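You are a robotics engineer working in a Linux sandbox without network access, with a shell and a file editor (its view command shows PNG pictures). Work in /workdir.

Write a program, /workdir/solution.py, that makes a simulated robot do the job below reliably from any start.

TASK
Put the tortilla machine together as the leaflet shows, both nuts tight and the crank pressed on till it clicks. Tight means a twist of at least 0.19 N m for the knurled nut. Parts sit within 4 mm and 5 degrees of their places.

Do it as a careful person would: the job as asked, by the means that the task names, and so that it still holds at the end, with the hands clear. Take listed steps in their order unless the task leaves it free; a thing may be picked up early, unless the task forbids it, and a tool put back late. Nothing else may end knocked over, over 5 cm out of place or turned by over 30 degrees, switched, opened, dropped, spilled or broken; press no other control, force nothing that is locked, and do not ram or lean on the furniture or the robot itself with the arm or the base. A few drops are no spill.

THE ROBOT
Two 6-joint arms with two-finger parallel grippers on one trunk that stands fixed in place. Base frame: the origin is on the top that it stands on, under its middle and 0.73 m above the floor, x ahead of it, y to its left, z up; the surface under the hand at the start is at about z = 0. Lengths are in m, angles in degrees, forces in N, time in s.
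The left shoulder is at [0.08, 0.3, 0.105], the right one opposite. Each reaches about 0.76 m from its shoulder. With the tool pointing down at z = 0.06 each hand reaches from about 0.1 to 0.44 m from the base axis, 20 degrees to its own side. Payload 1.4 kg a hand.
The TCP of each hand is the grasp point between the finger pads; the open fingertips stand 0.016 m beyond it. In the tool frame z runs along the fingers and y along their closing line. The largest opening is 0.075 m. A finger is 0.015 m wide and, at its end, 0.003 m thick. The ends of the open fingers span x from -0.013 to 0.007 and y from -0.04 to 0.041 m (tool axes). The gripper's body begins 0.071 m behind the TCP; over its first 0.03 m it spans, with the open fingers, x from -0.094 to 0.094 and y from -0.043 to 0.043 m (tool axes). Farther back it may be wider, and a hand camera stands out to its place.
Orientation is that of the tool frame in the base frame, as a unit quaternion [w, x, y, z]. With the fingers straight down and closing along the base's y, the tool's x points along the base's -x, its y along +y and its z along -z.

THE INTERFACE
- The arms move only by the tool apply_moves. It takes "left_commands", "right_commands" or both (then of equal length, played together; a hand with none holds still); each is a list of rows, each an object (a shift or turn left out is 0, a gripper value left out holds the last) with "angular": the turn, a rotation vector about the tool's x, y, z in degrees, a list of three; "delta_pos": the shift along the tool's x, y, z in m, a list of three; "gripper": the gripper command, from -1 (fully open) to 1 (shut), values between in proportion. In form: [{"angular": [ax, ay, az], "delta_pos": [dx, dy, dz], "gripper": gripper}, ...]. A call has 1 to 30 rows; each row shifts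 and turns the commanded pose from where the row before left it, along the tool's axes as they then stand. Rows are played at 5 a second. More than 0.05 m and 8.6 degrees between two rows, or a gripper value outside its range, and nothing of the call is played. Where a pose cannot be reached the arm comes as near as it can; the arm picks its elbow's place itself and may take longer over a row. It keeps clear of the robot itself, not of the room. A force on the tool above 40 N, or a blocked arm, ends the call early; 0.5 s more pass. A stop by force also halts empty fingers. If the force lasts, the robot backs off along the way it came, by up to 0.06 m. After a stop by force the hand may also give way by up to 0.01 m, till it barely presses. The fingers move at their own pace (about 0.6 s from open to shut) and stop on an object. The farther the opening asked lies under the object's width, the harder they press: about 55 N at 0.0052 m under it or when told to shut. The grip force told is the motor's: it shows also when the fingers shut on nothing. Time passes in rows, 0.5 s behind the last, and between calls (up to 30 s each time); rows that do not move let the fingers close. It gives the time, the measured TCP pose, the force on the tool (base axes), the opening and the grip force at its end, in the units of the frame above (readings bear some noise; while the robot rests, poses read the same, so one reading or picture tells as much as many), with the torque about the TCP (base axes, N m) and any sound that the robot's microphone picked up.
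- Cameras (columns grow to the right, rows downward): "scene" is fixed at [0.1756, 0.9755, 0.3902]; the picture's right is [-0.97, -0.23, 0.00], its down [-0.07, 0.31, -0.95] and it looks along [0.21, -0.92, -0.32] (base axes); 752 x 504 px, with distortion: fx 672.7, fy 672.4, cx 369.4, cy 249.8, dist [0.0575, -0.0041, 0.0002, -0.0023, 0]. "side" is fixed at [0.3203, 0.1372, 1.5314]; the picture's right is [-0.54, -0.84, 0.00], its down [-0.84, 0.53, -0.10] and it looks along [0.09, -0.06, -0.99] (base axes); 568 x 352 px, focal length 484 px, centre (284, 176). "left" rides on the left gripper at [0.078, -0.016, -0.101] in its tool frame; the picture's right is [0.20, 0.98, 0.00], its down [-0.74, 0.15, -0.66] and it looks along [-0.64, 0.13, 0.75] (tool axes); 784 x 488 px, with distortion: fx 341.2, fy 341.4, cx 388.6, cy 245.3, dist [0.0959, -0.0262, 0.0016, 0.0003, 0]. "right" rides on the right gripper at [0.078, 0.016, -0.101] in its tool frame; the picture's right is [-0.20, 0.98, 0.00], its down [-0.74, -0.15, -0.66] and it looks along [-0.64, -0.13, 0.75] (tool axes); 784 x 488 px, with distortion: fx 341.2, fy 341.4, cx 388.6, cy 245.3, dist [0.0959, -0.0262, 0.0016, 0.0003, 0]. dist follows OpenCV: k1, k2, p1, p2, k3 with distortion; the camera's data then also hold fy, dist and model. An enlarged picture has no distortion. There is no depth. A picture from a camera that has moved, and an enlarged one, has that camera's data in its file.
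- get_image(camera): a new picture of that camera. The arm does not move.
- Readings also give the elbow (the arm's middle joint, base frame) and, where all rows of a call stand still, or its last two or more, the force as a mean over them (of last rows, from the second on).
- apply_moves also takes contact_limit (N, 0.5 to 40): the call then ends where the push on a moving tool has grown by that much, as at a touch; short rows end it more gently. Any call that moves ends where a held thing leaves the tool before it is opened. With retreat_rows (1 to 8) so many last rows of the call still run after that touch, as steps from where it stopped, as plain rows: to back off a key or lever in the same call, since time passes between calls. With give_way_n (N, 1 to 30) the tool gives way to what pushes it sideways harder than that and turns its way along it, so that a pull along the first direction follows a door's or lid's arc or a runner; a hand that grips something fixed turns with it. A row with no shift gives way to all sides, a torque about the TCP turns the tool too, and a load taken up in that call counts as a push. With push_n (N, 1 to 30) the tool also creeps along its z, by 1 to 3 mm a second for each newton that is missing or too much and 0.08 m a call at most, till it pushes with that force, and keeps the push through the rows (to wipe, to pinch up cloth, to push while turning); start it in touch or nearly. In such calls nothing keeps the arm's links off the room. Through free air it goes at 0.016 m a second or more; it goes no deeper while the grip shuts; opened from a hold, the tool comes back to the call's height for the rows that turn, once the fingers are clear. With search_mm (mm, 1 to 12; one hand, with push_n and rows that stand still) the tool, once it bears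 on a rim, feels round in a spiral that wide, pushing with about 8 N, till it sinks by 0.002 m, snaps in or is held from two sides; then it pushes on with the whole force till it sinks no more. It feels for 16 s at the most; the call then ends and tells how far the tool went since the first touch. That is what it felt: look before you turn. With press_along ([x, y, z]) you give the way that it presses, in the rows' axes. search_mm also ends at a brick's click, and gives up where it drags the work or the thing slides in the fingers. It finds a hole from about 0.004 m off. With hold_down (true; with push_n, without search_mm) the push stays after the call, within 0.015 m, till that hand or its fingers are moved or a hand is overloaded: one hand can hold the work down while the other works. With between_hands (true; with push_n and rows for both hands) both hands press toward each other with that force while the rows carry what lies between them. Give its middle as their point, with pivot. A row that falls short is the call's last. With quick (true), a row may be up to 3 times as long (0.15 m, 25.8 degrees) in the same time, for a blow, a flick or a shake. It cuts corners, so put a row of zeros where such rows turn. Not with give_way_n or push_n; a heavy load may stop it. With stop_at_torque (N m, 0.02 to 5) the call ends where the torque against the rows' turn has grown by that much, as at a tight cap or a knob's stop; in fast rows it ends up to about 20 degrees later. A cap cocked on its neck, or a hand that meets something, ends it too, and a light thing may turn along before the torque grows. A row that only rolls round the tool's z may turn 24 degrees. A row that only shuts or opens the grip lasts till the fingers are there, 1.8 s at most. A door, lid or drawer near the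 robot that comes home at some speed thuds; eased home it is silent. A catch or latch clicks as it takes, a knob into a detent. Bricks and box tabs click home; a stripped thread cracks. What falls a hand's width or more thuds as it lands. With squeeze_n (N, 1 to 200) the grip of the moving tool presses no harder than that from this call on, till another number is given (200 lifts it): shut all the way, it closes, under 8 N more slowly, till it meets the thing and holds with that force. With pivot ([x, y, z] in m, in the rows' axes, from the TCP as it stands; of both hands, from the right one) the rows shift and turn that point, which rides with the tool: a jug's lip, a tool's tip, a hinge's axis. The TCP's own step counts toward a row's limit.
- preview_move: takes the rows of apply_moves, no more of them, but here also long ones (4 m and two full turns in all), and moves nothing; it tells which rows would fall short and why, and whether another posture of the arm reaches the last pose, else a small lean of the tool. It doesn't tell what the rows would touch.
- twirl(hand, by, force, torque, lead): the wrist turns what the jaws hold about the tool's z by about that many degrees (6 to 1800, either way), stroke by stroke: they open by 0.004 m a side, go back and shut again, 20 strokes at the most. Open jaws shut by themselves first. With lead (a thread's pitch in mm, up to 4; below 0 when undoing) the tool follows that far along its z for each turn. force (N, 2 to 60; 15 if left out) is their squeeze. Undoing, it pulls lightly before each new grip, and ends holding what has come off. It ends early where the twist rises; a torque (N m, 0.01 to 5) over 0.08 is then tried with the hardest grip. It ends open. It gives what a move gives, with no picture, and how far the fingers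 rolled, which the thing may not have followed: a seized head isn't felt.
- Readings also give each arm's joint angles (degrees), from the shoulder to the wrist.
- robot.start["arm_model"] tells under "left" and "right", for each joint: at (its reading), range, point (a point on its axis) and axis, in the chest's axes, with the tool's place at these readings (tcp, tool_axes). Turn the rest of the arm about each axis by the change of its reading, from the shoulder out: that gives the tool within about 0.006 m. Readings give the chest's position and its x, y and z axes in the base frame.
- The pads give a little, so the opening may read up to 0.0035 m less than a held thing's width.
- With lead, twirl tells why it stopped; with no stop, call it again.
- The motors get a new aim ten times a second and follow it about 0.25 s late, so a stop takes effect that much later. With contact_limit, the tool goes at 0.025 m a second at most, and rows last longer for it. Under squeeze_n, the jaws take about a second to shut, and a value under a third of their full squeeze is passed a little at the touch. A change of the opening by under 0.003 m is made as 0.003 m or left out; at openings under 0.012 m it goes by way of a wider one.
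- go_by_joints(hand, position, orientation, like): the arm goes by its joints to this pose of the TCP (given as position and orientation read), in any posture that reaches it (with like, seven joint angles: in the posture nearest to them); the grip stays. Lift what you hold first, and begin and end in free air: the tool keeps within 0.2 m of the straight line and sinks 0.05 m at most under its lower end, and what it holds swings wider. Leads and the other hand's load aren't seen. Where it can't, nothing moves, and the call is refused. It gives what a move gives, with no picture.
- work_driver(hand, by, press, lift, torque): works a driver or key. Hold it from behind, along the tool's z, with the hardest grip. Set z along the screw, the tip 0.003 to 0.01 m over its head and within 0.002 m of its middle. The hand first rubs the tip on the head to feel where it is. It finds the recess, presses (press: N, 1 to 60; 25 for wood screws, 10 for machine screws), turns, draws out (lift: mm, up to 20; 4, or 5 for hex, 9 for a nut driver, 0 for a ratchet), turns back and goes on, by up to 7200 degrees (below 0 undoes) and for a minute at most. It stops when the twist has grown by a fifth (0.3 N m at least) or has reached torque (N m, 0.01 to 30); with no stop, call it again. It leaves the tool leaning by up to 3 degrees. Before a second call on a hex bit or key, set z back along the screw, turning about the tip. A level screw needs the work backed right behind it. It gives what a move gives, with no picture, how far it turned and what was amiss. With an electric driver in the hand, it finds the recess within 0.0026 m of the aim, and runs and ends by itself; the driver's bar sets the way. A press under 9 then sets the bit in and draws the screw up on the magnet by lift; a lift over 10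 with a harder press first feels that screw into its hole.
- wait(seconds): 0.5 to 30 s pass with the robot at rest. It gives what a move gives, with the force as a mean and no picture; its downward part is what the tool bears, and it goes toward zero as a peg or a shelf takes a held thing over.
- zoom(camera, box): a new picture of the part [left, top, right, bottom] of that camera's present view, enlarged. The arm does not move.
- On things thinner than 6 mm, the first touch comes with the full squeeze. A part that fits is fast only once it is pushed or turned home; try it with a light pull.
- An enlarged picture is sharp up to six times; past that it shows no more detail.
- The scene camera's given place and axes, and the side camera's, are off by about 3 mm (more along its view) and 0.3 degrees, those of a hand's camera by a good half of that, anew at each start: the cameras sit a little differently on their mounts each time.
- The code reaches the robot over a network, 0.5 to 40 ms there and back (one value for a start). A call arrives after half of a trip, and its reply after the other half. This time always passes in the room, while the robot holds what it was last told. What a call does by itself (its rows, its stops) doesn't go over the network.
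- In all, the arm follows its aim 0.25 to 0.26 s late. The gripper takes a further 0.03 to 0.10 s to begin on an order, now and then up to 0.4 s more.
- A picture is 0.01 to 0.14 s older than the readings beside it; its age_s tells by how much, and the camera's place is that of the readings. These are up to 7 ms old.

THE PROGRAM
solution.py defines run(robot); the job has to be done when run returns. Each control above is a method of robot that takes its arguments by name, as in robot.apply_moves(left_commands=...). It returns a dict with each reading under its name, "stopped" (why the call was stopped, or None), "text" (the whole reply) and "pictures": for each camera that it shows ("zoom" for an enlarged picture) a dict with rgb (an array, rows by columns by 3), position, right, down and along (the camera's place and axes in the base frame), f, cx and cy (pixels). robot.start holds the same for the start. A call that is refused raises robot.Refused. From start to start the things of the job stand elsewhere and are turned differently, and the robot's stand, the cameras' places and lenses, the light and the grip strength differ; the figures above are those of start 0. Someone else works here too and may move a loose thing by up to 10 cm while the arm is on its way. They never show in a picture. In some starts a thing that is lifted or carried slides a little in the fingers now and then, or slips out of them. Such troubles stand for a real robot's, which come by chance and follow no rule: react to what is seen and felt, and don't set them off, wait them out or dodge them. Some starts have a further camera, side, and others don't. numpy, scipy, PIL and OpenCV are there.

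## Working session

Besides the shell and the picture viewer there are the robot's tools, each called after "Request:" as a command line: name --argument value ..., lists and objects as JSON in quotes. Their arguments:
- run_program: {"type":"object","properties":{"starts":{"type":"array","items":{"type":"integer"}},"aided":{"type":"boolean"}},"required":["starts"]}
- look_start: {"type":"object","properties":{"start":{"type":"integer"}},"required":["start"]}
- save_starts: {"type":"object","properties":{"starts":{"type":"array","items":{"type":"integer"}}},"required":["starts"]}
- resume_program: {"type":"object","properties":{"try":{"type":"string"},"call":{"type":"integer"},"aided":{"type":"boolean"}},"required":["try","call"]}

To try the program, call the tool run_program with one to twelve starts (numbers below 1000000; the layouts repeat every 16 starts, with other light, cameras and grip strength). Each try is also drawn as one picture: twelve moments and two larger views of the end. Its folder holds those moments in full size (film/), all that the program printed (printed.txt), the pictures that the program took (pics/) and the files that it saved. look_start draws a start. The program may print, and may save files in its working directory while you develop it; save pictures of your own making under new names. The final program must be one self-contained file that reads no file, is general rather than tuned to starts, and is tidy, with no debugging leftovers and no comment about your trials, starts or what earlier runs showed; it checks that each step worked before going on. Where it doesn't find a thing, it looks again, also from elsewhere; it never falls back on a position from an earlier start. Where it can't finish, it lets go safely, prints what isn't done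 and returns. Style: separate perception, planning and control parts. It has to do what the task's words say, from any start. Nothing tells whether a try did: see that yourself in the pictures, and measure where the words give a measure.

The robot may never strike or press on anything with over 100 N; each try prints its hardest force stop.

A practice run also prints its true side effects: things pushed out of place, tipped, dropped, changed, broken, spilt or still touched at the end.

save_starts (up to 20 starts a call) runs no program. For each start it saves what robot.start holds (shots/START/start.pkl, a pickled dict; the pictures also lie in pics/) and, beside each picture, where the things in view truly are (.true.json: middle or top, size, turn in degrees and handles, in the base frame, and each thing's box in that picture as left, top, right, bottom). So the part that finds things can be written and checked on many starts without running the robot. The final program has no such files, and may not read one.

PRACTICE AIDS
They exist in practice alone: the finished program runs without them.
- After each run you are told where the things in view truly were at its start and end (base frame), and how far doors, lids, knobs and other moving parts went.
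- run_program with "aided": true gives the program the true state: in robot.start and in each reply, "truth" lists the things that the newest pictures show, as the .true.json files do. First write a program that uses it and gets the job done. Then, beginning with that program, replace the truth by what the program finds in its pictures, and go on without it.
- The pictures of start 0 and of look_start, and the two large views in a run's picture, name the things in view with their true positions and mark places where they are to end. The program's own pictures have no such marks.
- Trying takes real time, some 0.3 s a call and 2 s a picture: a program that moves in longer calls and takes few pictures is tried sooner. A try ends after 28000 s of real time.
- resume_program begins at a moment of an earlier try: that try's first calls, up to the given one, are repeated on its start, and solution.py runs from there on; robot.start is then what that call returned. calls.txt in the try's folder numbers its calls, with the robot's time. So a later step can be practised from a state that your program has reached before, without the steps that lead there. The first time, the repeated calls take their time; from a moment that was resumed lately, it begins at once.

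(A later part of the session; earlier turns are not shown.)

```bash
cd /workdir && cat src/f_sight.py
```

```text
# =============================================================================
# Perception: finding things and keeping track of them
# =============================================================================

TABLE = ((0.08, 0.66), (-0.72, 0.72))
WALL = ((0.74, 0.9), (-0.7, 0.1), (-0.007, 0.01))
WANTED = {FRAME: 1, SLIDE: 1, BLUE: 1, HOPPER: 1, GUARD: 1, WHITE: 1, LID: 1, BAR: 2, NUT: 2, CRANK: 1}


@functools.lru_cache(maxsize=None)
def gripper_at(millimetres):
    return gripper_shape(millimetres * MM)


def in_level_axes(place, cov):
    """A covariance given in the base's axes, about the pose's origin, in the pose's own axes."""
    back = adjoint(pose(rotation=place[:3, :3].T))
    return back @ cov @ back.T


def first(entry):
    return entry[0]


def upright(place, height):
    return shift(*place[:2, 3], height) @ turn(z=heading(place))


def nearest_twin(kind, place, like):
    """Of the poses that look the same, the one nearest to another."""
    if kind.axis is not None:
        swing = np.cross(like[:3, kind.axis], place[:3, kind.axis])
        angle = np.arctan2(np.linalg.norm(swing), like[:3, kind.axis] @ place[:3, kind.axis])
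        return pose(place[:3, 3], turn(*np.degrees(angle) * unit(swing))[:3, :3] @ like[:3, :3])
    return min((place @ same for same in kind.same), key=lambda twin: gap(twin, like)[1])


class Sight:
    """Reads pictures into the world."""

    FAIR, GOOD, SURE, PROOF = 0.3, 0.4, 0.5, 0.12
    WINDOW = spread(8, 8, 8, 4, 4, 4)

    def __init__(self, world, start):
        self.world, self.casts, self.stands, self.saw_machine = world, {hand: [] for hand in HANDS}, {}, False
        for hand in HANDS:
            self.calibrate(hand, start["pictures"][hand])

    def view(self, hand, picture):
        return View(picture, np.median(self.casts[hand], axis=0) if self.casts[hand] else (1, 1, 1))

    def calibrate(self, hand, picture):
        """The empty fingers show how the camera sits on the hand, and its colour cast."""
        world, view = self.world, View(picture)
        tool, camera = world.tools[hand], world.cameras[hand]
        fingers = gripper_shape(tool.opening)
        found = match(view, fingers, world.between(camera, tool)[0], world.doubt(camera, tool) + World.FLOOR)
        if found.merit > self.SURE and world.surprise(camera, tool, found) < 5:
            world.learn(camera, tool, found)
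        place = world.between(camera, tool)[0]
        spots = fingers.spots[facing_spots(fingers, inverse(place)[:3, 3])]
        colours = view.rgb[view.cells(carry(place, spots[in_sight(view, fingers, place, spots, ())]))] + 1.0
        self.casts[hand].append(np.median(colours / colours.mean(axis=1, keepdims=True), axis=0))

    def hands_before(self, hand):
        back = inverse(self.world.cameras[hand].pose)
        margins = {hand: 0.7, other_hand(hand): 3 if self.world.load(other_hand(hand)) else 8}
        return [(gripper_at(round(tool.opening / MM)), back @ tool.pose, margins[name] * MM)
                for name, tool in self.world.tools.items()]

    def things_before(self, camera, but=None):
        return [(thing.kind.shape, inverse(camera) @ thing.pose, 0.3 * MM) for thing in self.world.things
                if thing is not but and thing.kind is not BOARD]

    def fit(self, hand, view, thing, slack=None, loose=None):
        """Matches a thing where it is expected; with slack, the thing or the loose body may have shifted that much."""
        world, camera = self.world, self.world.cameras[hand]
        covers = self.hands_before(hand) + self.things_before(camera.pose, thing)
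        cov = np.linalg.inv(np.linalg.inv(world.doubt(camera, thing) + 4 * thing.kind.floor) + np.linalg.inv(self.WINDOW))
        lever = adjoint(inverse(world.between(loose or thing, thing)[0]))
        covs = [cov] if slack is None else [cov + share * lever @ slack @ lever.T for share in (0.15, 1)]
        return max((match(view, thing.kind.shape, world.between(camera, thing)[0], cov, covers, True) for cov in covs),
                   key=lambda found: found.evidence)

    def track(self, hand, view, thing, slack=None, loose=None):
        """Takes in where a picture shows a thing, if that is credible; the slack is used only where it pays."""
        world, camera = self.world, self.world.cameras[hand]
        found, least = self.fit(hand, view, thing), self.FAIR if thing.held else self.GOOD

        def likely(candidate):
            return candidate.credible(least) and world.surprise(camera, thing, candidate) < 5

        if slack is not None and found.length > 60:
            wide = self.fit(hand, view, thing, slack, loose)
            if wide.credible(least) and (wide.evidence > found.evidence + 25 or not likely(found)):
                found = wide
                if world.surprise(camera, thing, found) > 2.5:
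                    world.loosen(loose or thing, slack)
        if likely(found):
            world.learn(camera, thing, found)
            found.taken = True
        return found

    def anchor(self, hand, view, members):
        """Places a hand by that member of the machine which its picture shows best; returns it, or None."""
        tool = self.world.tools[hand]
        for slack, least in ((None, 0.6), (6 * Tool.REST, 0.5)):
            fits = [(self.fit(hand, view, thing, slack, tool), thing) for thing in members]
            evidence, thing = max(((found.evidence * (found.merit > least), thing) for found, thing in fits),
                                  key=first, default=(0, None))
            if evidence > 60 and self.track(hand, view, thing, slack, tool).taken:
                return thing
        return None

    def track_all(self, hand, view, sought=None, slack=None):
        """Tracks the things in view, the machine first; returns the match of the one sought."""
        back, near = inverse(self.world.cameras[hand].pose), []
        for thing in sorted(self.world.things, key=lambda thing: -thing.kind.shape.radius):
            middle = carry(back @ thing.pose, thing.kind.shape.centre)
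            if thing is not sought and (thing.kind is FRAME or middle[2] > 0
                                        and np.linalg.norm(middle) < (0.5 if sought is None else 0.3)):
                near.append(thing)
        anchor = self.anchor(hand, view, [thing for thing in near if FRAME in (thing.kind, thing.parent and thing.parent.kind)])
        self.saw_machine, found = anchor is not None, sought and self.track(hand, view, sought, slack)
        for thing in near:
            if thing is not anchor:
                self.track(hand, view, thing)
        return found

    def register(self, shots):
        """Places the cameras of earlier pictures by the things known so far."""
        world = self.world
        now = {hand: forward(hand, tool.q) for hand, tool in world.tools.items()}
        for shot in nearest_first(shots, carry(world.all(FRAME)[0].pose, FRAME.shape.centre)):
            world.follow(shot.hand, shot.read)
            self.track_all(shot.hand, shot.view)
            shot.camera, shot.doubt = world.cameras[shot.hand].pose, world.doubt(None, world.cameras[shot.hand])
        for hand, read in now.items():
            world.follow(hand, read)

    def discover(self, shots, kind, rests, area=TABLE):
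        """Searches pictures for one more thing of a kind, and believes it if they agree on it."""
        guesses = []
        for shot in shots:
            shot.covers = shot.hands + self.things_before(shot.camera)
            free = shot.view.free_of([cover[:2] for cover in shot.covers])
            guesses += [guess for rest in rests for guess in scan(shot.view, shot.camera, kind, rest, area, free)]
        guesses = [(score, place) for score, place in guesses if not self.taken(kind, place)]
        votes = [score + sum(s ** 3 for s, other in guesses if alike(kind, place, other, 1.6)) for score, place in guesses]
        chosen = []
        for k in np.argsort(votes)[::-1]:
            if len(chosen) < 3 + len(rests) and not any(alike(kind, guesses[k][1], other) for other in chosen):
                chosen.append(guesses[k][1])
        if not chosen:
            return None
        evidence, place, cov = self.refine(shots, kind, chosen)
        if evidence < self.PROOF or self.taken(kind, place):
            return None
        if kind is FRAME:
            return self.world.add(kind, upright(place, 0), spread(30, 30, 0.1, 0.05, 0.05, 10))
        return self.add(kind, place, 2 * cov + in_level_axes(place, spread(2.5, 2.5, 1, 0.2, 0.2, 1)))

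    def refine(self, shots, kind, guesses):
        """The best of the guesses, also turned about, laid flat or back in its stand, as verify gives it."""
        def weight(result):
            return result[0] * (1 - 0.5 * ramp(abs(self.hover(kind, result[1])), 2.5 * MM, 6 * MM))

        tilt = 0.3 if kind is FRAME or kind in STORED.values() else max(5, np.degrees(3.5 * MM / kind.shape.radius))
        best = max((verify(shots, kind, place, tilt) for place in guesses), key=weight)
        if len(kind.same) == 1 and kind is not NUT:
            reverse = pose(best[1][:3, 3], turn(z=180)[:3, :3] @ best[1][:3, :3])
            best = max(best, verify(shots, kind, reverse, tilt), key=weight)
        if tilt > 1 and best[1][2, 2] > 0.8:
            flat = shift(*carry(best[1], kind.shape.centre)[:2]) @ turn(z=heading(best[1])) @ kind.rests[0]
            evidence, *found = max((verify(shots, kind, at(z=level) @ flat, 0.7) for level in (0, BOARD_TOP)), key=weight)
            best = max(best, (1.1 * evidence, *found), key=weight)
        return best if self.stand(kind) is None else max(best, verify(shots, kind, self.stand(kind).pose, 0.7), key=first)

    def hover(self, kind, place):
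        """How high a part at that place would be above the boards and the table, once the boards are known."""
        corners, boards = carry(place, kind.shape.corners), self.world.all(BOARD)
        over = [np.all(np.abs(carry(inverse(board.pose), corners)) < BOARD.shape.half_size + EZ, axis=1) for board in boards]
        return np.min(corners[:, 2] - BOARD_TOP * MM * np.any(over, axis=0)) if len(boards) == 2 else 0.0

    def add(self, kind, place, cov):
        """A new thing, as uncertain as the frame and by that much more."""
        frame = self.world.all(FRAME)[0]
        thing = self.world.add(kind, inverse(frame.pose) @ place, cov, frame)
        self.world.attach(thing, None)
        return thing

    def discover_boards(self, shots):
        """Finds the boards in a plan of the table that shows where the pictures saw wood."""
        step, (xs, ys) = 2.5 * MM, TABLE
        grid = np.stack(np.meshgrid(np.arange(*xs, step), np.arange(*ys, step), [BOARD_TOP * MM]), axis=-1)[:, :, 0]
        votes = []
        for shot in shots:
            shot.covers = shot.hands + self.things_before(shot.camera)
            seen = carry(inverse(shot.camera), grid)
            cells = shot.view.cells(seen)
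            shown = shot.view.free_of([cover[:2] for cover in shot.covers])[cells] & (seen[..., 2] > 0.05)
            votes.append(shown * (2 * shot.view.tones(["wood"], cells)[0] - 1) / np.sum(seen ** 2, axis=-1))
        plan = np.tanh(np.sum(votes, axis=0) / 10).astype(np.float32)
        half = int(BOARD.shape.radius / step) + 1
        outline = BOARD.shape.corners[[0, 2, 6, 4]]
        masks = [cv2.fillConvexPoly(np.zeros((2 * half + 1,) * 2, np.float32),
                                    np.round(carry(turn(z=yaw), outline)[:, :2] / step + half).astype(np.int32), 1)
                 for yaw in range(0, 180, 3)]
        scores = np.array([cv2.filter2D(plan, -1, mask / mask.sum(), borderType=cv2.BORDER_CONSTANT) for mask in masks])
        for _ in range(5):
            k, row, column = np.unravel_index(scores.argmax(), scores.shape)
            place = shift(*grid[row, column, :2]) @ turn(z=3 * k)
            evidence = verify(shots, BOARD, place, 0.3)[0]
            if evidence > self.PROOF:
                self.add(BOARD, place, spread(2.5, 2.5, 0.1, 0.05, 0.05, 1.5))
            if len(self.world.all(BOARD)) == 2:
                break
            scores[:, np.linalg.norm(grid - grid[row, column], axis=-1) < (0.25 if evidence > self.PROOF else 0.1)] = -1

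    def discover_rack(self, shots):
        """Finds the towel rack on the wall behind the table by its rods and dark knobs, in pictures that look level."""
        self.register(shots)
        grid = np.stack(np.meshgrid(*(np.arange(*ends, 0.007) for ends in WALL)), axis=-1).reshape(-1, 3)
        knobs = np.array([solid.corners.mean(axis=0) for solid in RACK.shape.solids if solid.tone == "black"])
        samples, scores = np.tile(sketch(RACK.shape, 160, 15, 90)[0], (len(grid), 1)), 0.0
        for shot in shots:
            view, back = shot.view, inverse(shot.camera)
            free, shifts = view.free_of([cover[:2] for cover in shot.hands]), grid @ back[:3, :3].T
            dark = cv2.blur(cv2.dilate(view.tones(["black"])[0], np.ones((5, 5))), (7, 7))
            scores += (edge_fit(view, np.where(free, view.edge_map(9), np.nan), RACK.shape, back, samples, shifts)
                       * (1 + seen_mean(np.where(free, dark, np.nan)[view.cells(carry(back, knobs) + shifts[:, None])])))
        evidence, place, _ = max((verify(shots, RACK, pose(grid[k]), 0.3) for k in np.argsort(-scores)[:4]), key=first)
        if scores.max() > 0.65 * len(shots) and evidence > -0.1:
            self.world.rack = upright(place, 0)

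    def discover_stored(self, shots, kind):
        """Finds a part that stands in its holder, and notes the holder too."""
        thing = self.discover(shots, STORED[kind], STORED[kind].rests)
        if thing is not None:
            thing.kind = kind
            thing.place = upright(thing.place, thing.place[2, 3])
            self.stands[kind] = self.world.add(STANDS[kind], np.eye(4), World.FLOOR, thing)
        return thing

    def stand(self, kind):
        """The cradle or holder in which that kind of part was found, or None."""
        return self.stands[kind] if self.stands.get(kind) in self.world.things else None

    def missing(self):
        return [kind for kind, count in WANTED.items() for _ in range(count - len(self.world.all(kind)))]

    def discover_missing(self, shots, area=TABLE):
        """Searches the pictures for all that is not yet known, the plainest things first."""
        for kind in self.missing():
            if kind is not FRAME and not self.world.all(FRAME):
                return
            thing = self.discover_stored(shots, kind) if kind in STANDS and self.stand(kind) is None else None
            for rests in [kind.rests] if self.world.all(BOARD) else (kind.rests[:1], kind.rests[1:]):
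                if thing is None and rests:
                    thing = self.discover(shots, kind, rests, area)
            if thing is not None and kind in (FRAME, HOPPER) and area is TABLE:
                self.register(shots)
        if not self.world.all(BOARD):
            self.discover_boards(shots)
        self.register(shots)

    def taken(self, kind, place):
        """Whether a known thing already fills that place."""
        middle = carry(place, kind.shape.centre)
        return any(np.linalg.norm(carry(thing.pose, thing.kind.shape.centre) - middle)
                   < 0.35 * min(kind.shape.radius, thing.kind.shape.radius) + 4 * MM
                   for thing in self.world.things if thing.kind in WANTED)


class Shot:
    """A picture kept for searching, with the camera's place and the hands that block it."""

    def __init__(self, sight, hand, view):
        world = sight.world
        self.hand, self.view, self.read = hand, view, forward(hand, world.tools[hand].q)
        self.camera, self.doubt = world.cameras[hand].pose, world.doubt(None, world.cameras[hand])
        self.hands = self.covers = sight.hands_before(hand)


def nearest_first(shots, point):
    """The pictures in the order of how near and how central they show a point."""
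    offsets = [carry(inverse(shot.camera), point) for shot in shots]
    return [shots[k] for k in np.argsort([np.linalg.norm(offset) + np.hypot(*offset[:2]) for offset in offsets])]


def verify(shots, kind, place, tilt):
    """Refines a guess picture by picture; returns the evidence for it, its pose and covariance."""
    cov, evidence = in_level_axes(place, spread(7, 7, 1 if tilt < 1 else 5, tilt, tilt, max(tilt, 7))), 0.0
    for shot in nearest_first(shots, carry(place, kind.shape.centre))[:7]:
        back = inverse(shot.camera)
        lever = adjoint(inverse(place) @ shot.camera)
        blur = lever @ shot.doubt @ lever.T + World.FLOOR
        found = match(shot.view, kind.shape, back @ place, cov + blur, shot.covers)
        whole = 7 * kind.shape.radius * shot.view.focus[0] / 0.3
        evidence += (found.merit - 0.45) * ramp(found.length, 0.1 * whole, 0.7 * whole)
        if found.merit > 0.4:
            soften = np.linalg.inv(np.eye(6) + found.knowledge @ blur)
            pull = soften @ (found.knowledge @ to_twist(inverse(back @ place) @ found.place) + found.pull)
            cov = np.linalg.inv(np.linalg.inv(cov) + soften @ found.knowledge)
            place = place @ from_twist(cov @ pull)
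    return evidence, place, (cov + cov.T) / 2
```

```bash
cd /workdir && cat chaos.py sol_mix.py sol_full.py devrun.py t54.py t50.py; cat ev.sh lg.sh
```

```text
"""practice only: opens the fingers in transit, as a slip would"""
from devrun import *
RNG=np.random.default_rng(start_number:=int(os.getcwd().split('start')[-1].split('_')[0]) if 'start' in os.getcwd() else 0)
ARMED=set()
_send=Hands.send
def send(s,hand,rows,**k):
    load=s.world.load(hand)
    if load is not None and load.kind in ARMED and len(rows)>9:
        ARMED.discard(load.kind); n=int(RNG.integers(4,8)); rows=[dict(r) for r in rows]
        rows[n-1].update(s.finger_row(s.world.tools[hand].opening+0.02)); _send(s,hand,rows[:n+2],**k)
        s.lead[hand],s.wish[hand]=np.zeros(6),s.world.tools[hand].q; s.resume_from_reading(hand,1.0)
        log('SLIP',load.kind.name,'row',n,'from',mm(load.pose)); raise Trouble('slipped')
    return _send(s,hand,rows,**k)
Hands.send=send
def drops(job):
    job.survey(); used=[]
    for seat in job.seats[::-1]:
        try:
            things=[t for t in job.world.all(seat.kind) if t not in used]
            if not things: continue
            ARMED.add(seat.kind)
            try: job.bring(things[0],seat)
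            except Trouble as t: log('trouble',t)
            ARMED.clear(); job.free_hand(); before=list(job.world.things); job.search(job.last_seen)
            for t in job.world.things:
                if t not in before:
                    used.append(t); g=choose_grasp(job.world,t,seat)
                    log('FOUND',t.kind.name,mm(t.pose),'tilt %.0f'%np.degrees(np.arccos(t.pose[2,2])),'grasp',g and round(g.cost,1))
            true(seat.name.split()[-1]); save(job,'drop')
        except Trouble as t: log('trouble2',t)
    job.finish()
import sys; sys.path.insert(0,'/workdir')
from devrun import *
@guarded
def run(robot):
    job=begin(robot); CUR['limit']=1900
    if int(os.getcwd().split('start')[-1].split('_')[0])>=1000:
        import chaos; chaos.drops(job)
    else: log('UNDONE',job.carry_out())
import sys; sys.path.insert(0,'/workdir')
from devrun import *
@guarded
def run(robot):
    job=begin(robot); CUR['limit']=1900
    log('UNDONE',job.carry_out())
"""dev harness: logging, overlays, checkpoints"""
import os,io,traceback
from devtools import *
import dl
KINDS={('K',n):k for n,k in vars(dl).items() if isinstance(k,Kind)}
class Pk(pickle.Pickler):
    def persistent_id(s,o):
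        if isinstance(o,Kind): return [n for n,k in KINDS.items() if k is o][0] if o in KINDS.values() else ('S',o.name)
        if isinstance(o,Proxy): return ('R','')
class Un(pickle.Unpickler):
    def persistent_load(s,p):
        p=tuple(p)
        return s.robot if p[0]=='R' else KINDS[p] if p[0]=='K' else [k for k in STORED.values() if k.name==p[1]][0]
class Proxy:
    def __init__(s,r): s.r=r; s.n=0; s.start=r.start; s.Refused=r.Refused; s.t=0; s.truth=None
    def __getattr__(s,name):
        f=getattr(s.r,name)
        def g(**k):
            s.n+=1; rep=f(**k); s.t=rep.get('t',s.t)
            if name=='apply_moves':
                with open('moves.pkl','ab') as fh: pickle.dump((s.n,k,{a:b for a,b in rep.items() if a not in('pictures','truth')},[t.kind.name for t in CUR['job'].world.things if isinstance(t.parent,Tool)]),fh)
            if rep.get('truth') and name in('get_image',): s.truth=rep['truth']
            if any(w in rep.get('text','').lower() for w in('click','sound','thud','crack','hear')): log('SOUND',[l for l in rep['text'].split('\n') if any(w in l.lower() for w in('click','sound','thud','crack','hear'))])
            if s.t>CUR.get('limit',3000): raise SystemError('time limit')
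            if rep.get('stopped'): log('STOP',name,rep['stopped'])
            for key in rep:
                if key not in SEEN and not key.startswith(('left_','right_','left j','right j')): log('KEY',key,rep[key])
            return rep
        return g
CUR={}; SEEN={'stops so far','taken','t','pictures','text','stopped','truth','chest position','chest axes'}
def log(*a):
    r=CUR.get('r'); line='[%d %.0fs] '%(r.n,r.t) if r else ''
    with open('log.txt','a') as f: print(line+' '.join(map(str,a)),file=f)
def mm(T): t=to_twist(T); return '(%.1f %.1f %.1f|%.1f %.1f %.1f)'%(*t[:3]*1e3,*np.degrees(t[3:]))
def sig(C): d=np.sqrt(np.diag(C)); return 's(%.1f %.1f %.1f|%.1f %.1f %.1f)'%(*d[:3]*1e3,*np.degrees(d[3:]))
def wrap(cls,name,before=None,after=None):
    f=getattr(cls,name)
    def g(s,*a,**k):
        if before: before(s,*a,**k)
        out=f(s,*a,**k)
        if after: after(s,out,*a,**k)
        return out
    setattr(cls,name,g)
def after_track_all(s,out,hand,view,sought=None,slack=None):
    if 'r' not in CUR: return
    r=CUR['r']
    if r.n!=CUR.get('lastpic'):
        CUR['lastpic']=r.n; os.makedirs('ov',exist_ok=True); cv2.imwrite('ov/%04d.jpg'%r.n,world_overlay(s.world,hand,view),[1,88])
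    if sought is not None:
        w=s.world; fr=w.all(FRAME)[0]
        log(' look',hand[0],sought.kind.name,'merit %.2f'%out.merit,'' if out.taken else 'NOT TAKEN','moved',mm(inverse(CUR['before'])@w.between(fr,sought)[0]),'at',mm(w.between(fr,sought)[0]),sig(w.doubt(fr,sought)),CUR.get('fm',''))
def before_track_all(s,hand,view,sought=None,slack=None):
    CUR['fm']=-1
    if sought is not None: CUR['before']=s.world.between(s.world.all(FRAME)[0],sought)[0]
def after_track(s,out,hand,view,thing,slack=None,loose=None):
    CUR['last']=out
def after_anchor(s,out,*a): CUR['fm']='-' if out is None else '%s %.2f/%.0f'%(out.kind.name[:4],CUR['last'].merit,CUR['last'].length)
wrap(Sight,'anchor',None,after_anchor)
wrap(Sight,'track_all',before_track_all,after_track_all); wrap(Sight,'track',None,after_track)
wrap(Hands,'set_fingers',None,lambda s,out,hand,o,**k:log(' fingers',hand[0],'%.1f -> %.1f'%(o*1e3,out*1e3),'F',s.reply[hand+'_gripper_force']))
def force(s,hand): return np.round(s.hands.reply.get(hand+'_contact_force'),0)
wrap(Worker,'lower',None,lambda s,out,thing,seat,grasp,a,b:log(' lower %.1f->%.1f: %.1f'%(a*1e3,b*1e3,out*1e3),force(s,grasp.hand)))
wrap(Worker,'wiggle',None,lambda s,out,thing,seat,grasp,h:log(' wiggle',out))
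def after_approach(s,g,thing,seat,grips=None,choose=None):
    if g is None: log('approach: no grasp'); return
    log('approach',seat.name,g.hand,'c%.1f rel%.1f w%.1f'%(g.cost,g.release*1e3,g.grip.width*1e3),mm(g.grip.place),'' if g.meeting is None else 'MEETING '+mm(g.meeting))
wrap(Worker,'approach',None,after_approach)
wrap(Job,'attempt',None,lambda s,out,seat:(log('DONE' if seat.done else 'FAILED',seat.name,mm(seat.part.place) if seat.part else ''),save(s,seat.name)))
wrap(Worker,'search',lambda s,near,*a:log('search',np.round(near*1e3),[k.name for k in s.sight.missing()]),lambda s,out,near,*a:log('searched; missing',[k.name for k in s.sight.missing()]))
wrap(Worker,'press',None,lambda s,out,thing,seat,grasp:log(' pressed',mm(s.world.between(s.frame,thing)[0])))
wrap(Job,'screw_down',None,lambda s,out,seat,bar,**k:log('screwed',[mm(b.lie()) for b in s.seats[2:4]]))
_mf=dl.misfit
def _misfit(*a):
    out=_mf(*a); log(' misfit %.2f'%(out*1e3)); return out
dl.misfit=_misfit
wrap(Worker,'look_again',lambda s,t:log('look again',t.kind.name))
wrap(Job,'slacken',None,lambda s,out,seat:log('slackened'))
wrap(Job,'inspect',None,lambda s,out:[log(' final',seat.name,seat.done,mm(inverse(seat.home)@seat.lie())) for seat in s.seats])
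def after_survey(job,out):
    s=int(os.getcwd().split('start')[-1].split('_')[0])%16
    fy=[t for t in truth_list(s) if 'frame' in t['name']][0]['centre'][1]; log('survey',compare(job.world,truth_list(s)),'rack',None if job.world.rack is None else ((job.world.rack[:2,3]-[0.819,fy-0.365])*1e3).round()); save(job,'survey')
wrap(Worker,'survey',None,after_survey)
wrap(Job,'straighten',lambda s,seat,aside:log('straighten from',mm(seat.lie()),'to %.1f'%(aside*1e3)),lambda s,out,seat,aside:log('straightened',mm(seat.lie())))
wrap(Worker,'post_lookout',None,lambda s,out,hand,thing:log(' lookout',out,np.round(s.world.tools[hand].q)))
def after_send(s,out,hand,rows,**k):
    if k.get('quick'): log(' stroke',len(rows),s.reply[hand+'_contact_force'],s.reply[hand+'_wrist_torque'],'%.1f'%(s.reply[hand+'_opening']*1e3),'lag',mm(inverse(forward(hand,s.wish[hand]))@forward(hand,s.world.tools[hand].q)))
wrap(Hands,'send',None,after_send)
import builtins
dl.print=lambda *a:(log('PRINT',*a),builtins.print(*a))
def save(job,tag):
    r=CUR['r']; os.makedirs('st',exist_ok=True); rep=job.hands.reply; job.hands.reply={k:v for k,v in rep.items() if k!='pictures'}
    with open('st/%d.pkl'%r.n,'wb') as f: Pk(f).dump(job)
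    import resource; log('== checkpoint',tag,'cpu %.0f'%time.process_time(),'mem %.0f'%(resource.getrusage(0).ru_maxrss/1e3))
def load(path,robot):
    with open(path,'rb') as f: u=Un(f); u.robot=robot; return u.load()
def begin(robot,resume=None):
    r=Proxy(robot); CUR['r']=r
    if resume:
        job=load('/workdir/runs/%s/st/%d.pkl'%resume,r); r.n=resume[1]
        fresh=leaflet()
        for a,b in zip(fresh,job.seats): a.part=b.part; a.done=b.done; a.tries=getattr(b,'tries',0)
        job.seats=fresh; job.unseen=getattr(job,'unseen',None)
    else: job=Job(r)
    CUR['job']=job; return job
def guarded(f):
    def run(robot):
        try: f(robot)
        except Exception: log(traceback.format_exc())
    return run
def true(*names):
    log('   TRUE',[(t['name'].split()[-1],np.round(np.array(t['centre'])*1e3).astype(int).tolist(),t.get('yaw'),t.get('tilt')) for t in CUR['r'].truth or [] if any(n in t['name'] for n in names)])
"""offline: relay planner on overturned parts. python t54.py name count"""
from devtools import *
from t14 import truth_world
def mm(T): t=to_twist(T); return '(%.0f %.0f %.0f|%.0f %.0f %.0f)'%(*t[:3]*1e3,*np.degrees(t[3:]))
R=np.random.default_rng(1)
def lean(T): return np.degrees(np.arccos(-T[2,2]))
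for name in sys.argv[2:]:
  for s in range(int(sys.argv[1])):
    kind=[k for k in WANTED if name in k.name][0]
    for r,rest in enumerate(kind.rests[1:],1):
        w=truth_world(int(R.integers(16))); frame=w.all(FRAME)[0]; used=[]
        for seat in leaflet():
            th=[t for t in w.all(seat.kind) if t not in used][0]
            if seat.kind is kind: break
            th.place=seat.pose(frame,np.eye(4)); used.append(th)
        for o in w.things:
            if o.kind is HOLDER and kind is GUARD: o.place=shift(5,5)
        c=carry(th.pose,kind.shape.centre)-[0.03*(kind is GUARD),0,0]
        if kind is GUARD: c[1]-=0.09
        th.place=shift(c[0],c[1],0.008)@turn(z=R.uniform(0,360))@rest
        t0=time.time(); d=choose_grasp(w,th,seat); t1=time.time()
        if d: print(name,r,'direct %.1f'%d.cost); continue
        g=choose_relay(w,th,seat,lifting_grips_of(kind),()); t2=time.time()
        if g is None: print(name,r,(c*1e3).round(),'NONE %.0f %.0f'%(t1-t0,t2-t1),flush=True); continue
        tool=w.tools[g.hand]; la=lean(th.pose@g.grip.place)
        tool.q=tool.joints_at(g.meeting@g.grip.place); tool.opening=g.grip.width; th.parent,th.place=tool,inverse(g.grip.place)
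        b=choose_grasp(w,th,seat)
        print(name,r,(c*1e3).round(),g.hand[0],'c%.1f w%.1f'%(g.cost,g.grip.width*1e3),'lean %.0f'%la,'meet',tool.q.round(),b and ('c%.1f'%b.cost,w.tools[b.hand].joints_at(th.pose@b.grip.place).round().tolist()),'%.0f %.0f'%(t1-t0,t2-t1),flush=True)
"""offline: repeat the searches of the drop runs"""
from replay import *
import re,ast
from multiprocessing import Pool
def cases():
    for run in sys.argv[1:]:
        slip=None; true=''
        for l in open('runs/%s/log.txt'%run):
            n=re.match(r'\[(\d+)',l)
            if not n: continue
            n=int(n[1])
            if 'SLIP' in l: slip=(n,l.split('SLIP ')[1].split(' row')[0])
            if 'TRUE' in l: true=l.split('TRUE ')[1].strip()
            if 'checkpoint drop' in l and slip: yield run,slip[0],n,slip[1],true; slip=None
        if run=='029_start66': yield run,260,276,'nut','278 297 16'
def one(case):
    run,a,b,name,true=case
    class R: start=None; Refused=Exception
    job=load('runs/%s/st/%d.pkl'%(run,b),Proxy(R)); w=job.world; s=job.sight
    kind=[k for k in WANTED if k.name==name][0]
    if kind not in s.missing(): w.forget(w.all(kind)[-1])
    others=[k for k in s.missing() if k is not kind]
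    pics=[(n,f) for n,f in sorted(pictures(run).items()) if a<n<=b]; shots=[]; near=job.last_seen; t0=time.time()
    for count,reach in ((3,.16),(4,.3),(9,1)):
        if not pics: break
        for n,f in pics[:count]:
            hand='left' if 'left' in f else 'right'; p=picture(f); w.follow_picture(hand,p); view=s.view(hand,p); s.track_all(hand,view); shots.append(Shot(s,hand,view))
        pics=pics[count:]
        s.discover_missing(shots,[np.clip([c-reach,c+reach],*e) for c,e in zip(near,TABLE)])
        if kind not in s.missing(): break
    if kind in s.missing(): return '%s %d %s MISSING true %s'%(run,b,name,true)
    t=w.all(kind)[-1]; seat=[x for x in leaflet() if x.kind is kind][0]; g=choose_grasp(w,t,seat)
    return '%s %d %s (%d shots %.0fs) mid %s tilt %.0f grasp %s true %s'%(run[-4:],b,name,len(shots),time.time()-t0,(carry(t.pose,kind.shape.centre)*1e3).round().astype(int),np.degrees(np.arccos(t.pose[2,2])),g and round(g.cost,1),true[:90])
if __name__=='__main__':
    with Pool(3) as p:
        for r in p.imap(one,list(cases())): print(r,flush=True)
#!/bin/bash
# ev.sh runprefix : notable events per start
for d in runs/$1*; do [ -f $d/log.txt ] || continue; echo "== $d"; grep -E "PRINT|NOT TAKEN|wiggle F|straightened|look again|search |STOP.*(force|left the|blocked)|UNDONE|Traceback|Error|free spot" $d/log.txt | sed 's/ merit / m/; s/ moved.*//; s/ [0-9]*s\]/]/; s/; the commanded.*//' | cut -c1-90 | uniq | tr '\n' ';'; echo; done
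#!/bin/bash
# lg.sh run from to
grep -v "stops so far\|KEY taken" runs/$1/log.txt | awk -F'[][ ]' -v a=$2 -v b=$3 '$2>=a && $2<=b' | sed 's/ merit / m/; s/ moved / mv/; s/ frame / f/; s/ s([^)]*)//' | cut -c1-${4:-170}
```

```bash
cd /workdir && cat t14.py t45.py; cat src/b_models.py
```

```text
from devtools import *
def truth_world(s):
    st=pickle.load(open(f'shots/{s}/start.pkl','rb')); w=World(st)
    for t in truth_list(s):
        k,T=truth_pose(t)
        if k is None: continue
        if k is BAR and t.get('tilt',0)>3: T=shift(z=0.004)@T
        if k is NUT and t.get('tilt',0)>3: T=pose(t['centre'])@turn(x=57)@pose(-k.shape.centre)
        th=w.add(k,T,World.FLOOR)
        if k in STANDS: w.add(STANDS[k],T,World.FLOOR)
    w.rack=shift(0.819,w.all(FRAME)[0].pose[1,3]+0.0125-0.365)
    for h in HANDS: w.tools[h].q=np.array([-30,-8,92,83,90,0.])
    return w
def report(w,th,seat,g,t0,paths=False):
    frame=w.all(FRAME)[0]; t1=time.time()
    tool=w.tools[g.hand]; P=th.pose@g.grip.place; Q=seat.pose(frame,g.variant)@g.grip.place; sp=Space(w,g.hand,without=[th])
    qa,qb=tool.joints_at(P),tool.joints_at(Q)
    info='room %.1f %.1f over %.0f'%(sp.room(qa,g.grip.width+.014)*1e3,sp.room(tool.joints_at(pose(seat.way_out*g.release)@Q),g.grip.width+.004)*1e3,sp.overreach(qa)*1e3)
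    n=''
    if paths:
        L=taking_poses(tool,th.pose,g.grip.place[None])[0,3]
        th.parent,th.place=tool,inverse(g.grip.place)
        try: n=len(Space(w,g.hand,th).path(tool.joints_at(L),tool.joints_at(pose(seat.way_out*seat.stops[0])@Q),g.grip.width))
        except Trouble: n='NOPATH'
    th.parent,th.place=None,seat.pose(frame,g.variant,g.release if seat.kind in (SLIDE,CRANK) else 0)
    print('  %-12s %s c%.1f rel%.1f w%.0f at'%(seat.name,g.hand[0],g.cost,g.release*1e3,g.grip.width*1e3),(g.grip.place[:3,3]*1e3).round().astype(int),'z',P[:3,2].round(1),Q[:3,2].round(1),'sl %d %d'%(slack(qa),slack(qb)),info,n,'%.0fs'%(t1-t0))
if __name__=='__main__':
  only=[a for a in sys.argv[1:] if not a.isdigit()]
  for s in [int(a) for a in sys.argv[1:] if a.isdigit()]:
    w=truth_world(s); frame=w.all(FRAME)[0]; used=[]; print('start',s)
    for seat in leaflet():
        t0=time.time(); ths=[t for t in w.all(seat.kind) if t not in used]
        if only and not any(o in seat.name for o in only): ths[0].place=seat.pose(frame,np.eye(4)); used.append(ths[0]); continue
        g,th=min([(choose_grasp(w,t,seat),t) for t in ths],key=lambda e:e[0].cost if e[0] else 99); used.append(th)
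        if (g is None or g.cost>8) and seat.kind is not GUARD:
            lb=lay_by(w,th); g1=choose_grasp(w,th,lb)
            if g1: print('   direct',g and round(g.cost,1),'via',(lb.pose(frame,g1.variant)[:2,3]*1e3).round(),round(heading(lb.pose(frame,g1.variant)))); report(w,th,lb,g1,t0); g=choose_grasp(w,th,seat)
        if g is None: print('  ',seat.name,'NONE'); th.place=seat.pose(frame,np.eye(4)); continue
        report(w,th,seat,g,t0,True)
        if seat.kind in (SLIDE,):
            t0=time.time()
            if seat.kind is SLIDE: s2=Seat('push',SLIDE,at(-3.3,0,11.8),(30,),way_out=-EX); pk=pokes(SLIDE,(-61.8,0,17),EX)
            else: s2=Seat('press',CRANK,at(SLOT_X,-79,AXLE_Z),(10,),way_out=-EY,variants=[(turn(y=90),0)]); pk=pokes(CRANK,(0,-26,0),EY,28); th.place=s2.pose(frame,turn(y=90),0.01)
            g=choose_grasp(w,th,s2,pk)
            if g is None: print('   push NONE',len(pk))
            else: report(w,th,s2,g,t0)
# graspability with extreme arm offsets in all layouts: python t45.py guard 0 1 2
from devtools import *
from t14 import truth_world
only=[a for a in sys.argv[1:] if not a.isdigit()]
Q0=np.array([0.3,25.8,76.5,79.3,89.7,0.3])
def bent(w,b):
    for h,t in w.tools.items():
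        t.bend=np.r_[b,np.zeros(5)]; t.offset=np.zeros(3); t.offset=(forward(h,Q0)-t.pose_at(Q0))[:3,3]
for s in [int(a) for a in sys.argv[1:] if a.isdigit()]:
    out=[]
    for b in ([0,0,0,0,0,0],[0,-.4,-.6,-5.5,2,4],[0,0,-.6,-5.5,-2,-4],[0,.3,.3,5.5,2,-4],[0,0,.3,5.5,-2,4]):
        w=truth_world(s); bent(w,b); frame=w.all(FRAME)[0]; used=[]; line=[]
        for seat in leaflet():
            ths=[t for t in w.all(seat.kind) if t not in used]
            if only and not any(o in seat.name for o in only): ths[0].place=seat.pose(frame,np.eye(4)); used.append(ths[0]); continue
            g,th=min([(choose_grasp(w,t,seat),t) for t in ths],key=lambda e:e[0].cost if e[0] else 99); used.append(th); via=''
            if (g is None or g.cost>9) and seat.kind is not GUARD:
                lb=lay_by(w,th); g1=choose_grasp(w,th,lb)
                if g1: via='via%.0f>'%g1.cost; th.place=lb.pose(frame,g1.variant); g=choose_grasp(w,th,seat)
            if g is None: line.append(seat.name[:5]+':'+via+'NONE')
            else:
                ask=gap(g.poses(w.tools[g.hand],th)[0],th.pose@g.grip.place)[1]
                line.append('%s:%s%s%.1f%s'%(seat.name[:5],via,g.hand[0],g.cost,'/%.1f'%ask if ask>.1 else ''))
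            th.place=seat.pose(frame,np.eye(4) if g is None else g.variant)
        out.append(' '.join(line))
    print(s,(' | ' if only else '\n   ').join(out),flush=True)


# =============================================================================
# Models: the parts (in millimetres) and how the leaflet puts them together
# =============================================================================
# The machine's axes: origin on the table midway between the side walls, x from the
# open front to the back stop, y along the rollers toward the gears, z up.

SIDES = (-1, 1)
WALL_Y, WALL_TOP, SLOT_X, AXLE_Z = 68.1, 105.0, 23.55, 79.8
BAR_TOP, STUD_TOP, BOARD_TOP = 112.8, 123.0, 8.0


def span(side, a, b):
    return sorted((side * a, side * b))


def chamfered(xs, ys, z0, z1, cut, length, *tone):
    """A block whose end at z1 is cut back by cut over the given length."""
    inner = [(low + cut, high - cut) for low, high in (xs, ys)]
    return tapered([(xs, ys, z0), (xs, ys, z1 - np.sign(z1 - z0) * length), (*inner, z1)], *tone)


def frame_shape():
    solids = [box((-74.8, 74.8), (-79.7, 104.3), (0, 11.8), "red"), box((58.7, 66.5), (-62.1, 62.1), (11.8, 25.2), "red")]
    for side in SIDES:
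        wall = span(side, WALL_Y - 6, WALL_Y + 6)
        solids.append(box((-50, 50), wall, (11.8, 74.8), "red"))
        solids += [chamfered(xs, wall, 74.8, WALL_TOP, 0.85, 3.2, "red")
                   for xs in ((-50, -29.35), (-17.8, 17.8), (29.35, 50))]
        solids.append(turned(2, [(WALL_TOP, 2.9), (STUD_TOP - 1, 2.9), (STUD_TOP, 2.1)],
                             centre=(0, side * WALL_Y), sides=16))
        solids.append(box(span(side, 53.9, 60.1), (86.6, 103.5), (11.8, 49.7), "red"))
        solids += [box(span(side, 46.1, 53.9), ys, (11.8, 49.7), "red") for ys in ((86.6, 92.5), (97.7, 103.5))]
    return Shape(solids)


def roller_shape(tone, shaft_end):
    return Shape([turned(1, [(-60, 21.5), (-58.5, 23), (58.5, 23), (60, 21.5)], tone, sides=32),
                  turned(1, [(shaft_end, 4.2), (shaft_end + 1, 4.95), (78, 4.95)], sides=16),
                  turned(1, [(78, 23.2), (85.5, 23.2)], "brass", sides=20)], spacing=2 * MM)


def cradle_shape():
    ends = [span(side, 63, 72.8) for side in SIDES]
    return Shape([box((-11.9, 11.9), ys, (-27, -5), "wood") for ys in ends]
                 + [box(span(side, 5.7, 11.9), ys, (-5, 3.6), "wood") for ys in ends for side in SIDES])


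def bar_shape():
    feet = [chamfered(span(side, 18.55, 28.45), (-5.65, 5.65), 18.9, 0, 0.7, 1.7, "brass") for side in SIDES]
    return Shape([box((-50, 50), (-9, 9), (18.9, 26.7), "steel")] + feet,
                 [(2, (x, 0), 4.0, z, facing) for x in (-40, 0, 40) for z, facing in ((26.7, 1), (18.9, -1))],
                 spacing=1.5 * MM)


def nut_shape():
    return Shape([turned(2, [(4.9, 12.4), (15, 12.4)], "brass", sides=32), turned(2, [(0, 7.05), (4.9, 7.05)], "brass")],
                 [(2, (0, 0), 3.3, 15, 1), (2, (0, 0), 3.3, 0, -1)], spacing=1.2 * MM)


def guard_shape():
    return Shape([box((-53, 53), (-2, 2), (0, 98.6), "yellow"), box((-44.1, 44.1), (-10, -2), (95.1, 98.6), "yellow")],
                 spacing=2 * MM)


def holder_shape():
    return Shape([box((-34.8, 34.8), span(side, 2.5, 10.6), (0, 24), "wood") for side in SIDES])


def hopper_shape():
    solids = []
    for side in SIDES:
        end, length = span(side, 48.05, 51.05), (-48.05, 48.05)
        solids += [box(span(side, 33.9, 36.9), length, (28, 52), "steel"), box((-36.9, 36.9), end, (28, 52), "steel"),
                   box((-39.8, 39.8), end, (11.1, 28), "steel"),
                   tapered([((-26, 26), end, 11.1), ((-20, 20), end, 2.1)], "steel"),
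                   tapered([(span(side, 33.9, 36.9), length, 28), (span(side, 17, 20), length, 2.1)], "steel"),
                   box(span(side, 35, 45), (-74, 74), (8, 11.1), "steel")]
        solids += [turned(2, [(0, 1.8), (1.5, 3), (8, 3)], centre=(side * 40, y), sides=16) for y in (-WALL_Y, WALL_Y)]
    return Shape(solids, spacing=2 * MM)


def lid_shape():
    return Shape([box((-38, 38), (-52, 52), (7.8, 12), "brown"),
                  chamfered((-33, 33), (-47.3, 47.3), 7.8, 0, 1.5, 1.5, "brown"),
                  turned(2, [(12, 9.85), (24, 9.85)], "brown"),
                  turned(2, [(24, 9.85), (28.3, 12.7), (33.2, 12.3), (34, 11)], "brown")], spacing=2 * MM)


def slide_shape():
    return Shape([box((-62, 62), (-60.5, 60.5), (0, 4), "white"), box((59, 62), (-57.5, 57.5), (4, 10.4), "white"),
                  chamfered((-61.8, -56), (-19.2, 19.2), 4, 29.5, 1, 1, "black")]
                 + [box((-62, 62), span(side, 57.5, 60.5), (4, 10.4), "white") for side in SIDES], spacing=2 * MM)


def crank_shape():
    """Origin in the mouth of the bore, the arm along x."""
    return Shape([turned(1, [(-26, 10.05), (0, 10.05)], "steel"), box((0, 54), (-25.2, -20.4), (-5.7, 5.7), "steel"),
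                  turned(1, [(-26.4, 7), (-20.4, 7)], "brown", centre=(52.2, 0)),
                  turned(1, [(-66, 9), (-65, 10), (-29.4, 10), (-26.4, 7)], "brown", centre=(52.2, 0))],
                 [(1, (0, 0), 5.45, 0, 1)], spacing=1.5 * MM)


def rack_shape():
    """The towel rack on the wall behind the table: four arms, two with cloths; origin under its hinge."""
    solids = []
    for z, bearing, cloth in ((250, 140, 55), (280, 175, None), (310, 215, 105), (340, 106, None)):
        arm = [turned(0, [(15, 5.5), (355, 5.5)], "steel", centre=(0, z), sides=12),
               turned(0, [(354, 5), (360, 9), (366, 9), (372, 4)], "black", centre=(0, z), sides=12)]
        if cloth:
            arm.append(tapered([((80, 315), (-9, 9), z + 9), ((70, 325), (-28, 28), cloth)], outline=False))
        solids += [Solid(carry(turn(z=bearing), part.corners / MM), part.tone, part.outline) for part in arm]
    return Shape(solids, spacing=4 * MM)


def gripper_shape(opening):
    """The fingers and the slide behind them, in the tool's axes."""
    layers = (((-6, 5.8), (0, 2.95), 15.5), ((-27, 7.3), (0, 6.55), -12.1),
              ((-44.3, 7.2), (1.6, 14.6), -31.6), ((-62, 7.5), (2.3, 21.4), -48.5))
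    solids = [box((-90, 10), (-44, 44), (-78, -52), outline=False)]
    for side in SIDES:
        half = opening / MM / 2
        placed = [(xs, span(side, half + a, half + b), z) for xs, (a, b), z in layers]
        solids += [tapered(placed[k:k + 2], "black") for k in range(3)]
        solids.append(box((-90, 9.5), span(side, half + 1.3, half + 22.4), (-71, -48.5), outline=False))
    return Shape(solids, spacing=1.5 * MM)


def at(x=0.0, y=0.0, z=0.0):
    return shift(x * MM, y * MM, z * MM)


class Kind:
    """A kind of part: its shape, the turns that leave it the same, the ways it can lie, and its weight (N)."""

    def __init__(self, name, shape, same=(), lies=(), axis=None, weight=0.0):
        self.name, self.shape, self.axis, self.weight = name, shape, axis, weight
        self.same = [np.eye(4), *same]
        self.rests = [self.resting(way) for way in (np.eye(4), *lies)]
        levers = np.sqrt(np.sum(shape.half_size ** 2) - shape.half_size ** 2)
        about = adjoint(pose(shape.centre))
        self.floor = about @ spread(0.15, 0.15, 0.15, *np.degrees(0.3 * MM / levers)) @ about.T

    def resting(self, way):
        """The pose of the part turned that way, its middle over the origin, on the plane z = 0."""
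        middle = carry(way, self.shape.centre)
        return shift(-middle[0], -middle[1], -carry(way, self.shape.corners)[:, 2].min()) @ way


HALF_TURN = [turn(z=180)]
FRAME = Kind("frame", frame_shape())
BOARD = Kind("board", Shape([box((-125, 125), (-150, 150), (0, BOARD_TOP), "wood")], spacing=5 * MM), HALF_TURN)
RACK = Kind("towel rack", rack_shape())
CRADLE = Kind("cradle", cradle_shape())
HOLDER = Kind("holder", holder_shape())
WHITE = Kind("white roller", roller_shape("white", -99.5), axis=1, weight=3.0)
BLUE = Kind("blue roller", roller_shape("blue", -77.5), axis=1, weight=3.0)
BAR = Kind("bearing bar", bar_shape(), HALF_TURN, [turn(x=80), turn(x=180)], weight=0.6)
NUT = Kind("nut", nut_shape(), lies=[turn(x=25), turn(x=50), turn(x=85), turn(x=180)], axis=2, weight=0.4)
GUARD = Kind("gear guard", guard_shape(), lies=[turn(x=-90), turn(x=85)], weight=0.6)
HOPPER = Kind("hopper", hopper_shape(), HALF_TURN, [turn(y=79), turn(x=180)], weight=1.8)
LID = Kind("lid", lid_shape(), HALF_TURN, [turn(y=139)], weight=0.4)
SLIDE = Kind("slide", slide_shape(), lies=[turn(y=171)], weight=0.9)
CRANK = Kind("crank", crank_shape(), lies=[turn(x=180)], weight=0.6)

STANDS = {WHITE: CRADLE, BLUE: CRADLE, GUARD: HOLDER}
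STORED = {kind: Kind(kind.name, Shape(kind.shape.solids + stand.shape.solids)) for kind, stand in STANDS.items()}
```

```bash
cd /workdir && timeout 560 python t50.py 029_start66 029_start1008 029_start1011 029_start1013 2>&1 | cut -c1-200
```

```text
rt66 276 nut (7 shots 18s) mid [283 295   9] tilt 2 grasp None true 278 297 16
1008 53 crank (2 shots 4s) mid [ 293 -302   17] tilt 1 grasp 2.4 true [('crank', [296, -299, 18], -2.0, 90)]
1008 70 slide (3 shots 8s) mid [ 330 -189   24] tilt 0 grasp 0.0 true [('slide', [332, -184, 23], -97.0, 0)]
1008 88 lid (3 shots 6s) mid [ 396 -347   25] tilt 1 grasp 0.9 true [('lid', [399, -345, 25], -118.0, 0), ('slide', [332, -184, 23], -97.0, 0)]
1008 106 hopper (3 shots 8s) mid [ 462 -178   32] tilt 1 grasp 0.6 true [('hopper', [465, -173, 33], -89.0, 1), ('lid', [399, -345, 25], -118.0, 0)]
1008 124 gear guard (3 shots 7s) mid [463 270  25] tilt 76 grasp None true [('guard', [463, 273, 25], -13.0, 77)]
1008 154 bearing bar (3 shots 8s) mid [536 189  13] tilt 55 grasp None true [('bar', [446, 172, 45], 153.0, 10), ('bar', [432, 434, 22], -174.0, 0)]
1008 173 bearing bar (3 shots 8s) mid [435 432  23] tilt 1 grasp 1.3 true [('bar', [446, 172, 45], 153.0, 10), ('bar', [432, 434, 22], -174.0, 0)]
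1008 190 blue roller (3 shots 7s) mid [331 339  33] tilt 0 grasp None true [('roller', [375, 353, 35], 180.0, 90), ('roller', [295, 364, 35], -180.0, 90)]
1011 55 crank (3 shots 4s) mid [ 329 -331   17] tilt 2 grasp 2.4 true [('crank', [331, -328, 18], 7.0, 90)]
1011 76 slide (3 shots 7s) mid [336 -92  35] tilt 13 grasp 0.1 true [('slide', [339, -95, 34], -87.0, 13)]
1011 95 lid (3 shots 4s) mid [ 453 -420   22] tilt 6 grasp 0.8 true [('lid', [455, -415, 22], -20.0, 7), ('slide', [339, -95, 34], -87.0, 13)]
1011 115 hopper (3 shots 7s) mid [ 461 -162   34] tilt 0 grasp 1.7 true [('hopper', [462, -161, 34], -88.0, 0), ('lid', [455, -415, 22], -20.0, 7)]
1011 133 gear guard (3 shots 7s) mid [468 352  28] tilt 70 grasp 6.3 true [('guard', [466, 343, 38], -6.0, 75)]
1011 151 nut (3 shots 8s) mid [351 264  14] tilt 0 grasp 1.5 true [('nut', [351, 261, 16], -89.0, 0), ('nut', [296, 261, 16], -89.0, 0)]
1011 168 nut (3 shots 7s) mid [268 220   7] tilt 10 grasp 1.3 true [('nut', [351, 261, 16], -89.0, 0), ('nut', [267, 216, 9], 109.0, 11)]
1011 224 blue roller (3 shots 6s) mid [300 430  36] tilt 1 grasp 0.4 true [('roller', [379, 415, 35], -179.0, 90), ('roller', [299, 425, 35], -179.0, 90)]
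1011 270 white roller (3 shots 8s) mid [380 422  36] tilt 1 grasp 0.1 true [('roller', [379, 415, 35], -179.0, 90), ('roller', [298, 425, 35], -179.0, 90)]
1013 54 crank (3 shots 4s) mid [ 297 -327   18] tilt 1 grasp 1.6 true [('crank', [298, -324, 18], -15.0, 90)]
1013 71 slide (3 shots 7s) mid [ 387 -114   27] tilt 2 grasp 0.0 true [('slide', [388, -113, 25], -99.0, 2)]
1013 88 lid (3 shots 4s) mid [ 523 -410   23] tilt 7 grasp 3.0 true [('lid', [524, -406, 23], 48.0, 7), ('slide', [388, -113, 25], -99.0, 2)]
1013 105 hopper (3 shots 9s) mid [ 482 -186   39] tilt 8 grasp 0.9 true [('hopper', [482, -183, 39], -99.0, 8), ('lid', [524, -406, 23], 48.0, 7)]
1013 151 gear guard (3 shots 7s) mid [450 382  23] tilt 79 grasp None true [('guard', [437, 378, 34], 180.0, 85)]
1013 169 nut (3 shots 7s) mid [343 189  10] tilt 0 grasp None true [('nut', [339, 188, 16], 113.0, 180), ('nut', [289, 200, 16], -90.0, 0)]
1013 187 nut (3 shots 7s) mid [322 163  10] tilt 39 grasp 6.5 true [('nut', [339, 188, 16], 113.0, 180), ('nut', [318, 160, 14], 84.0, 140)]
1013 204 bearing bar (3 shots 7s) mid [401 167  21] tilt 0 grasp 3.0 true [('bar', [396, 166, 22], -87.0, 0), ('bar', [440, 188, 22], -90.0, 0)]
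1013 221 bearing bar (3 shots 7s) mid [477 233  21] tilt 1 grasp 2.3 true [('bar', [396, 166, 22], -87.0, 0), ('bar', [472, 234, 22], -168.0, 0)]
1013 242 blue roller (3 shots 5s) mid [335 352  33] tilt 1 grasp None true [('roller', [376, 353, 35], 0.0, 90), ('roller', [330, 352, 31], -180.0, 90)]
```

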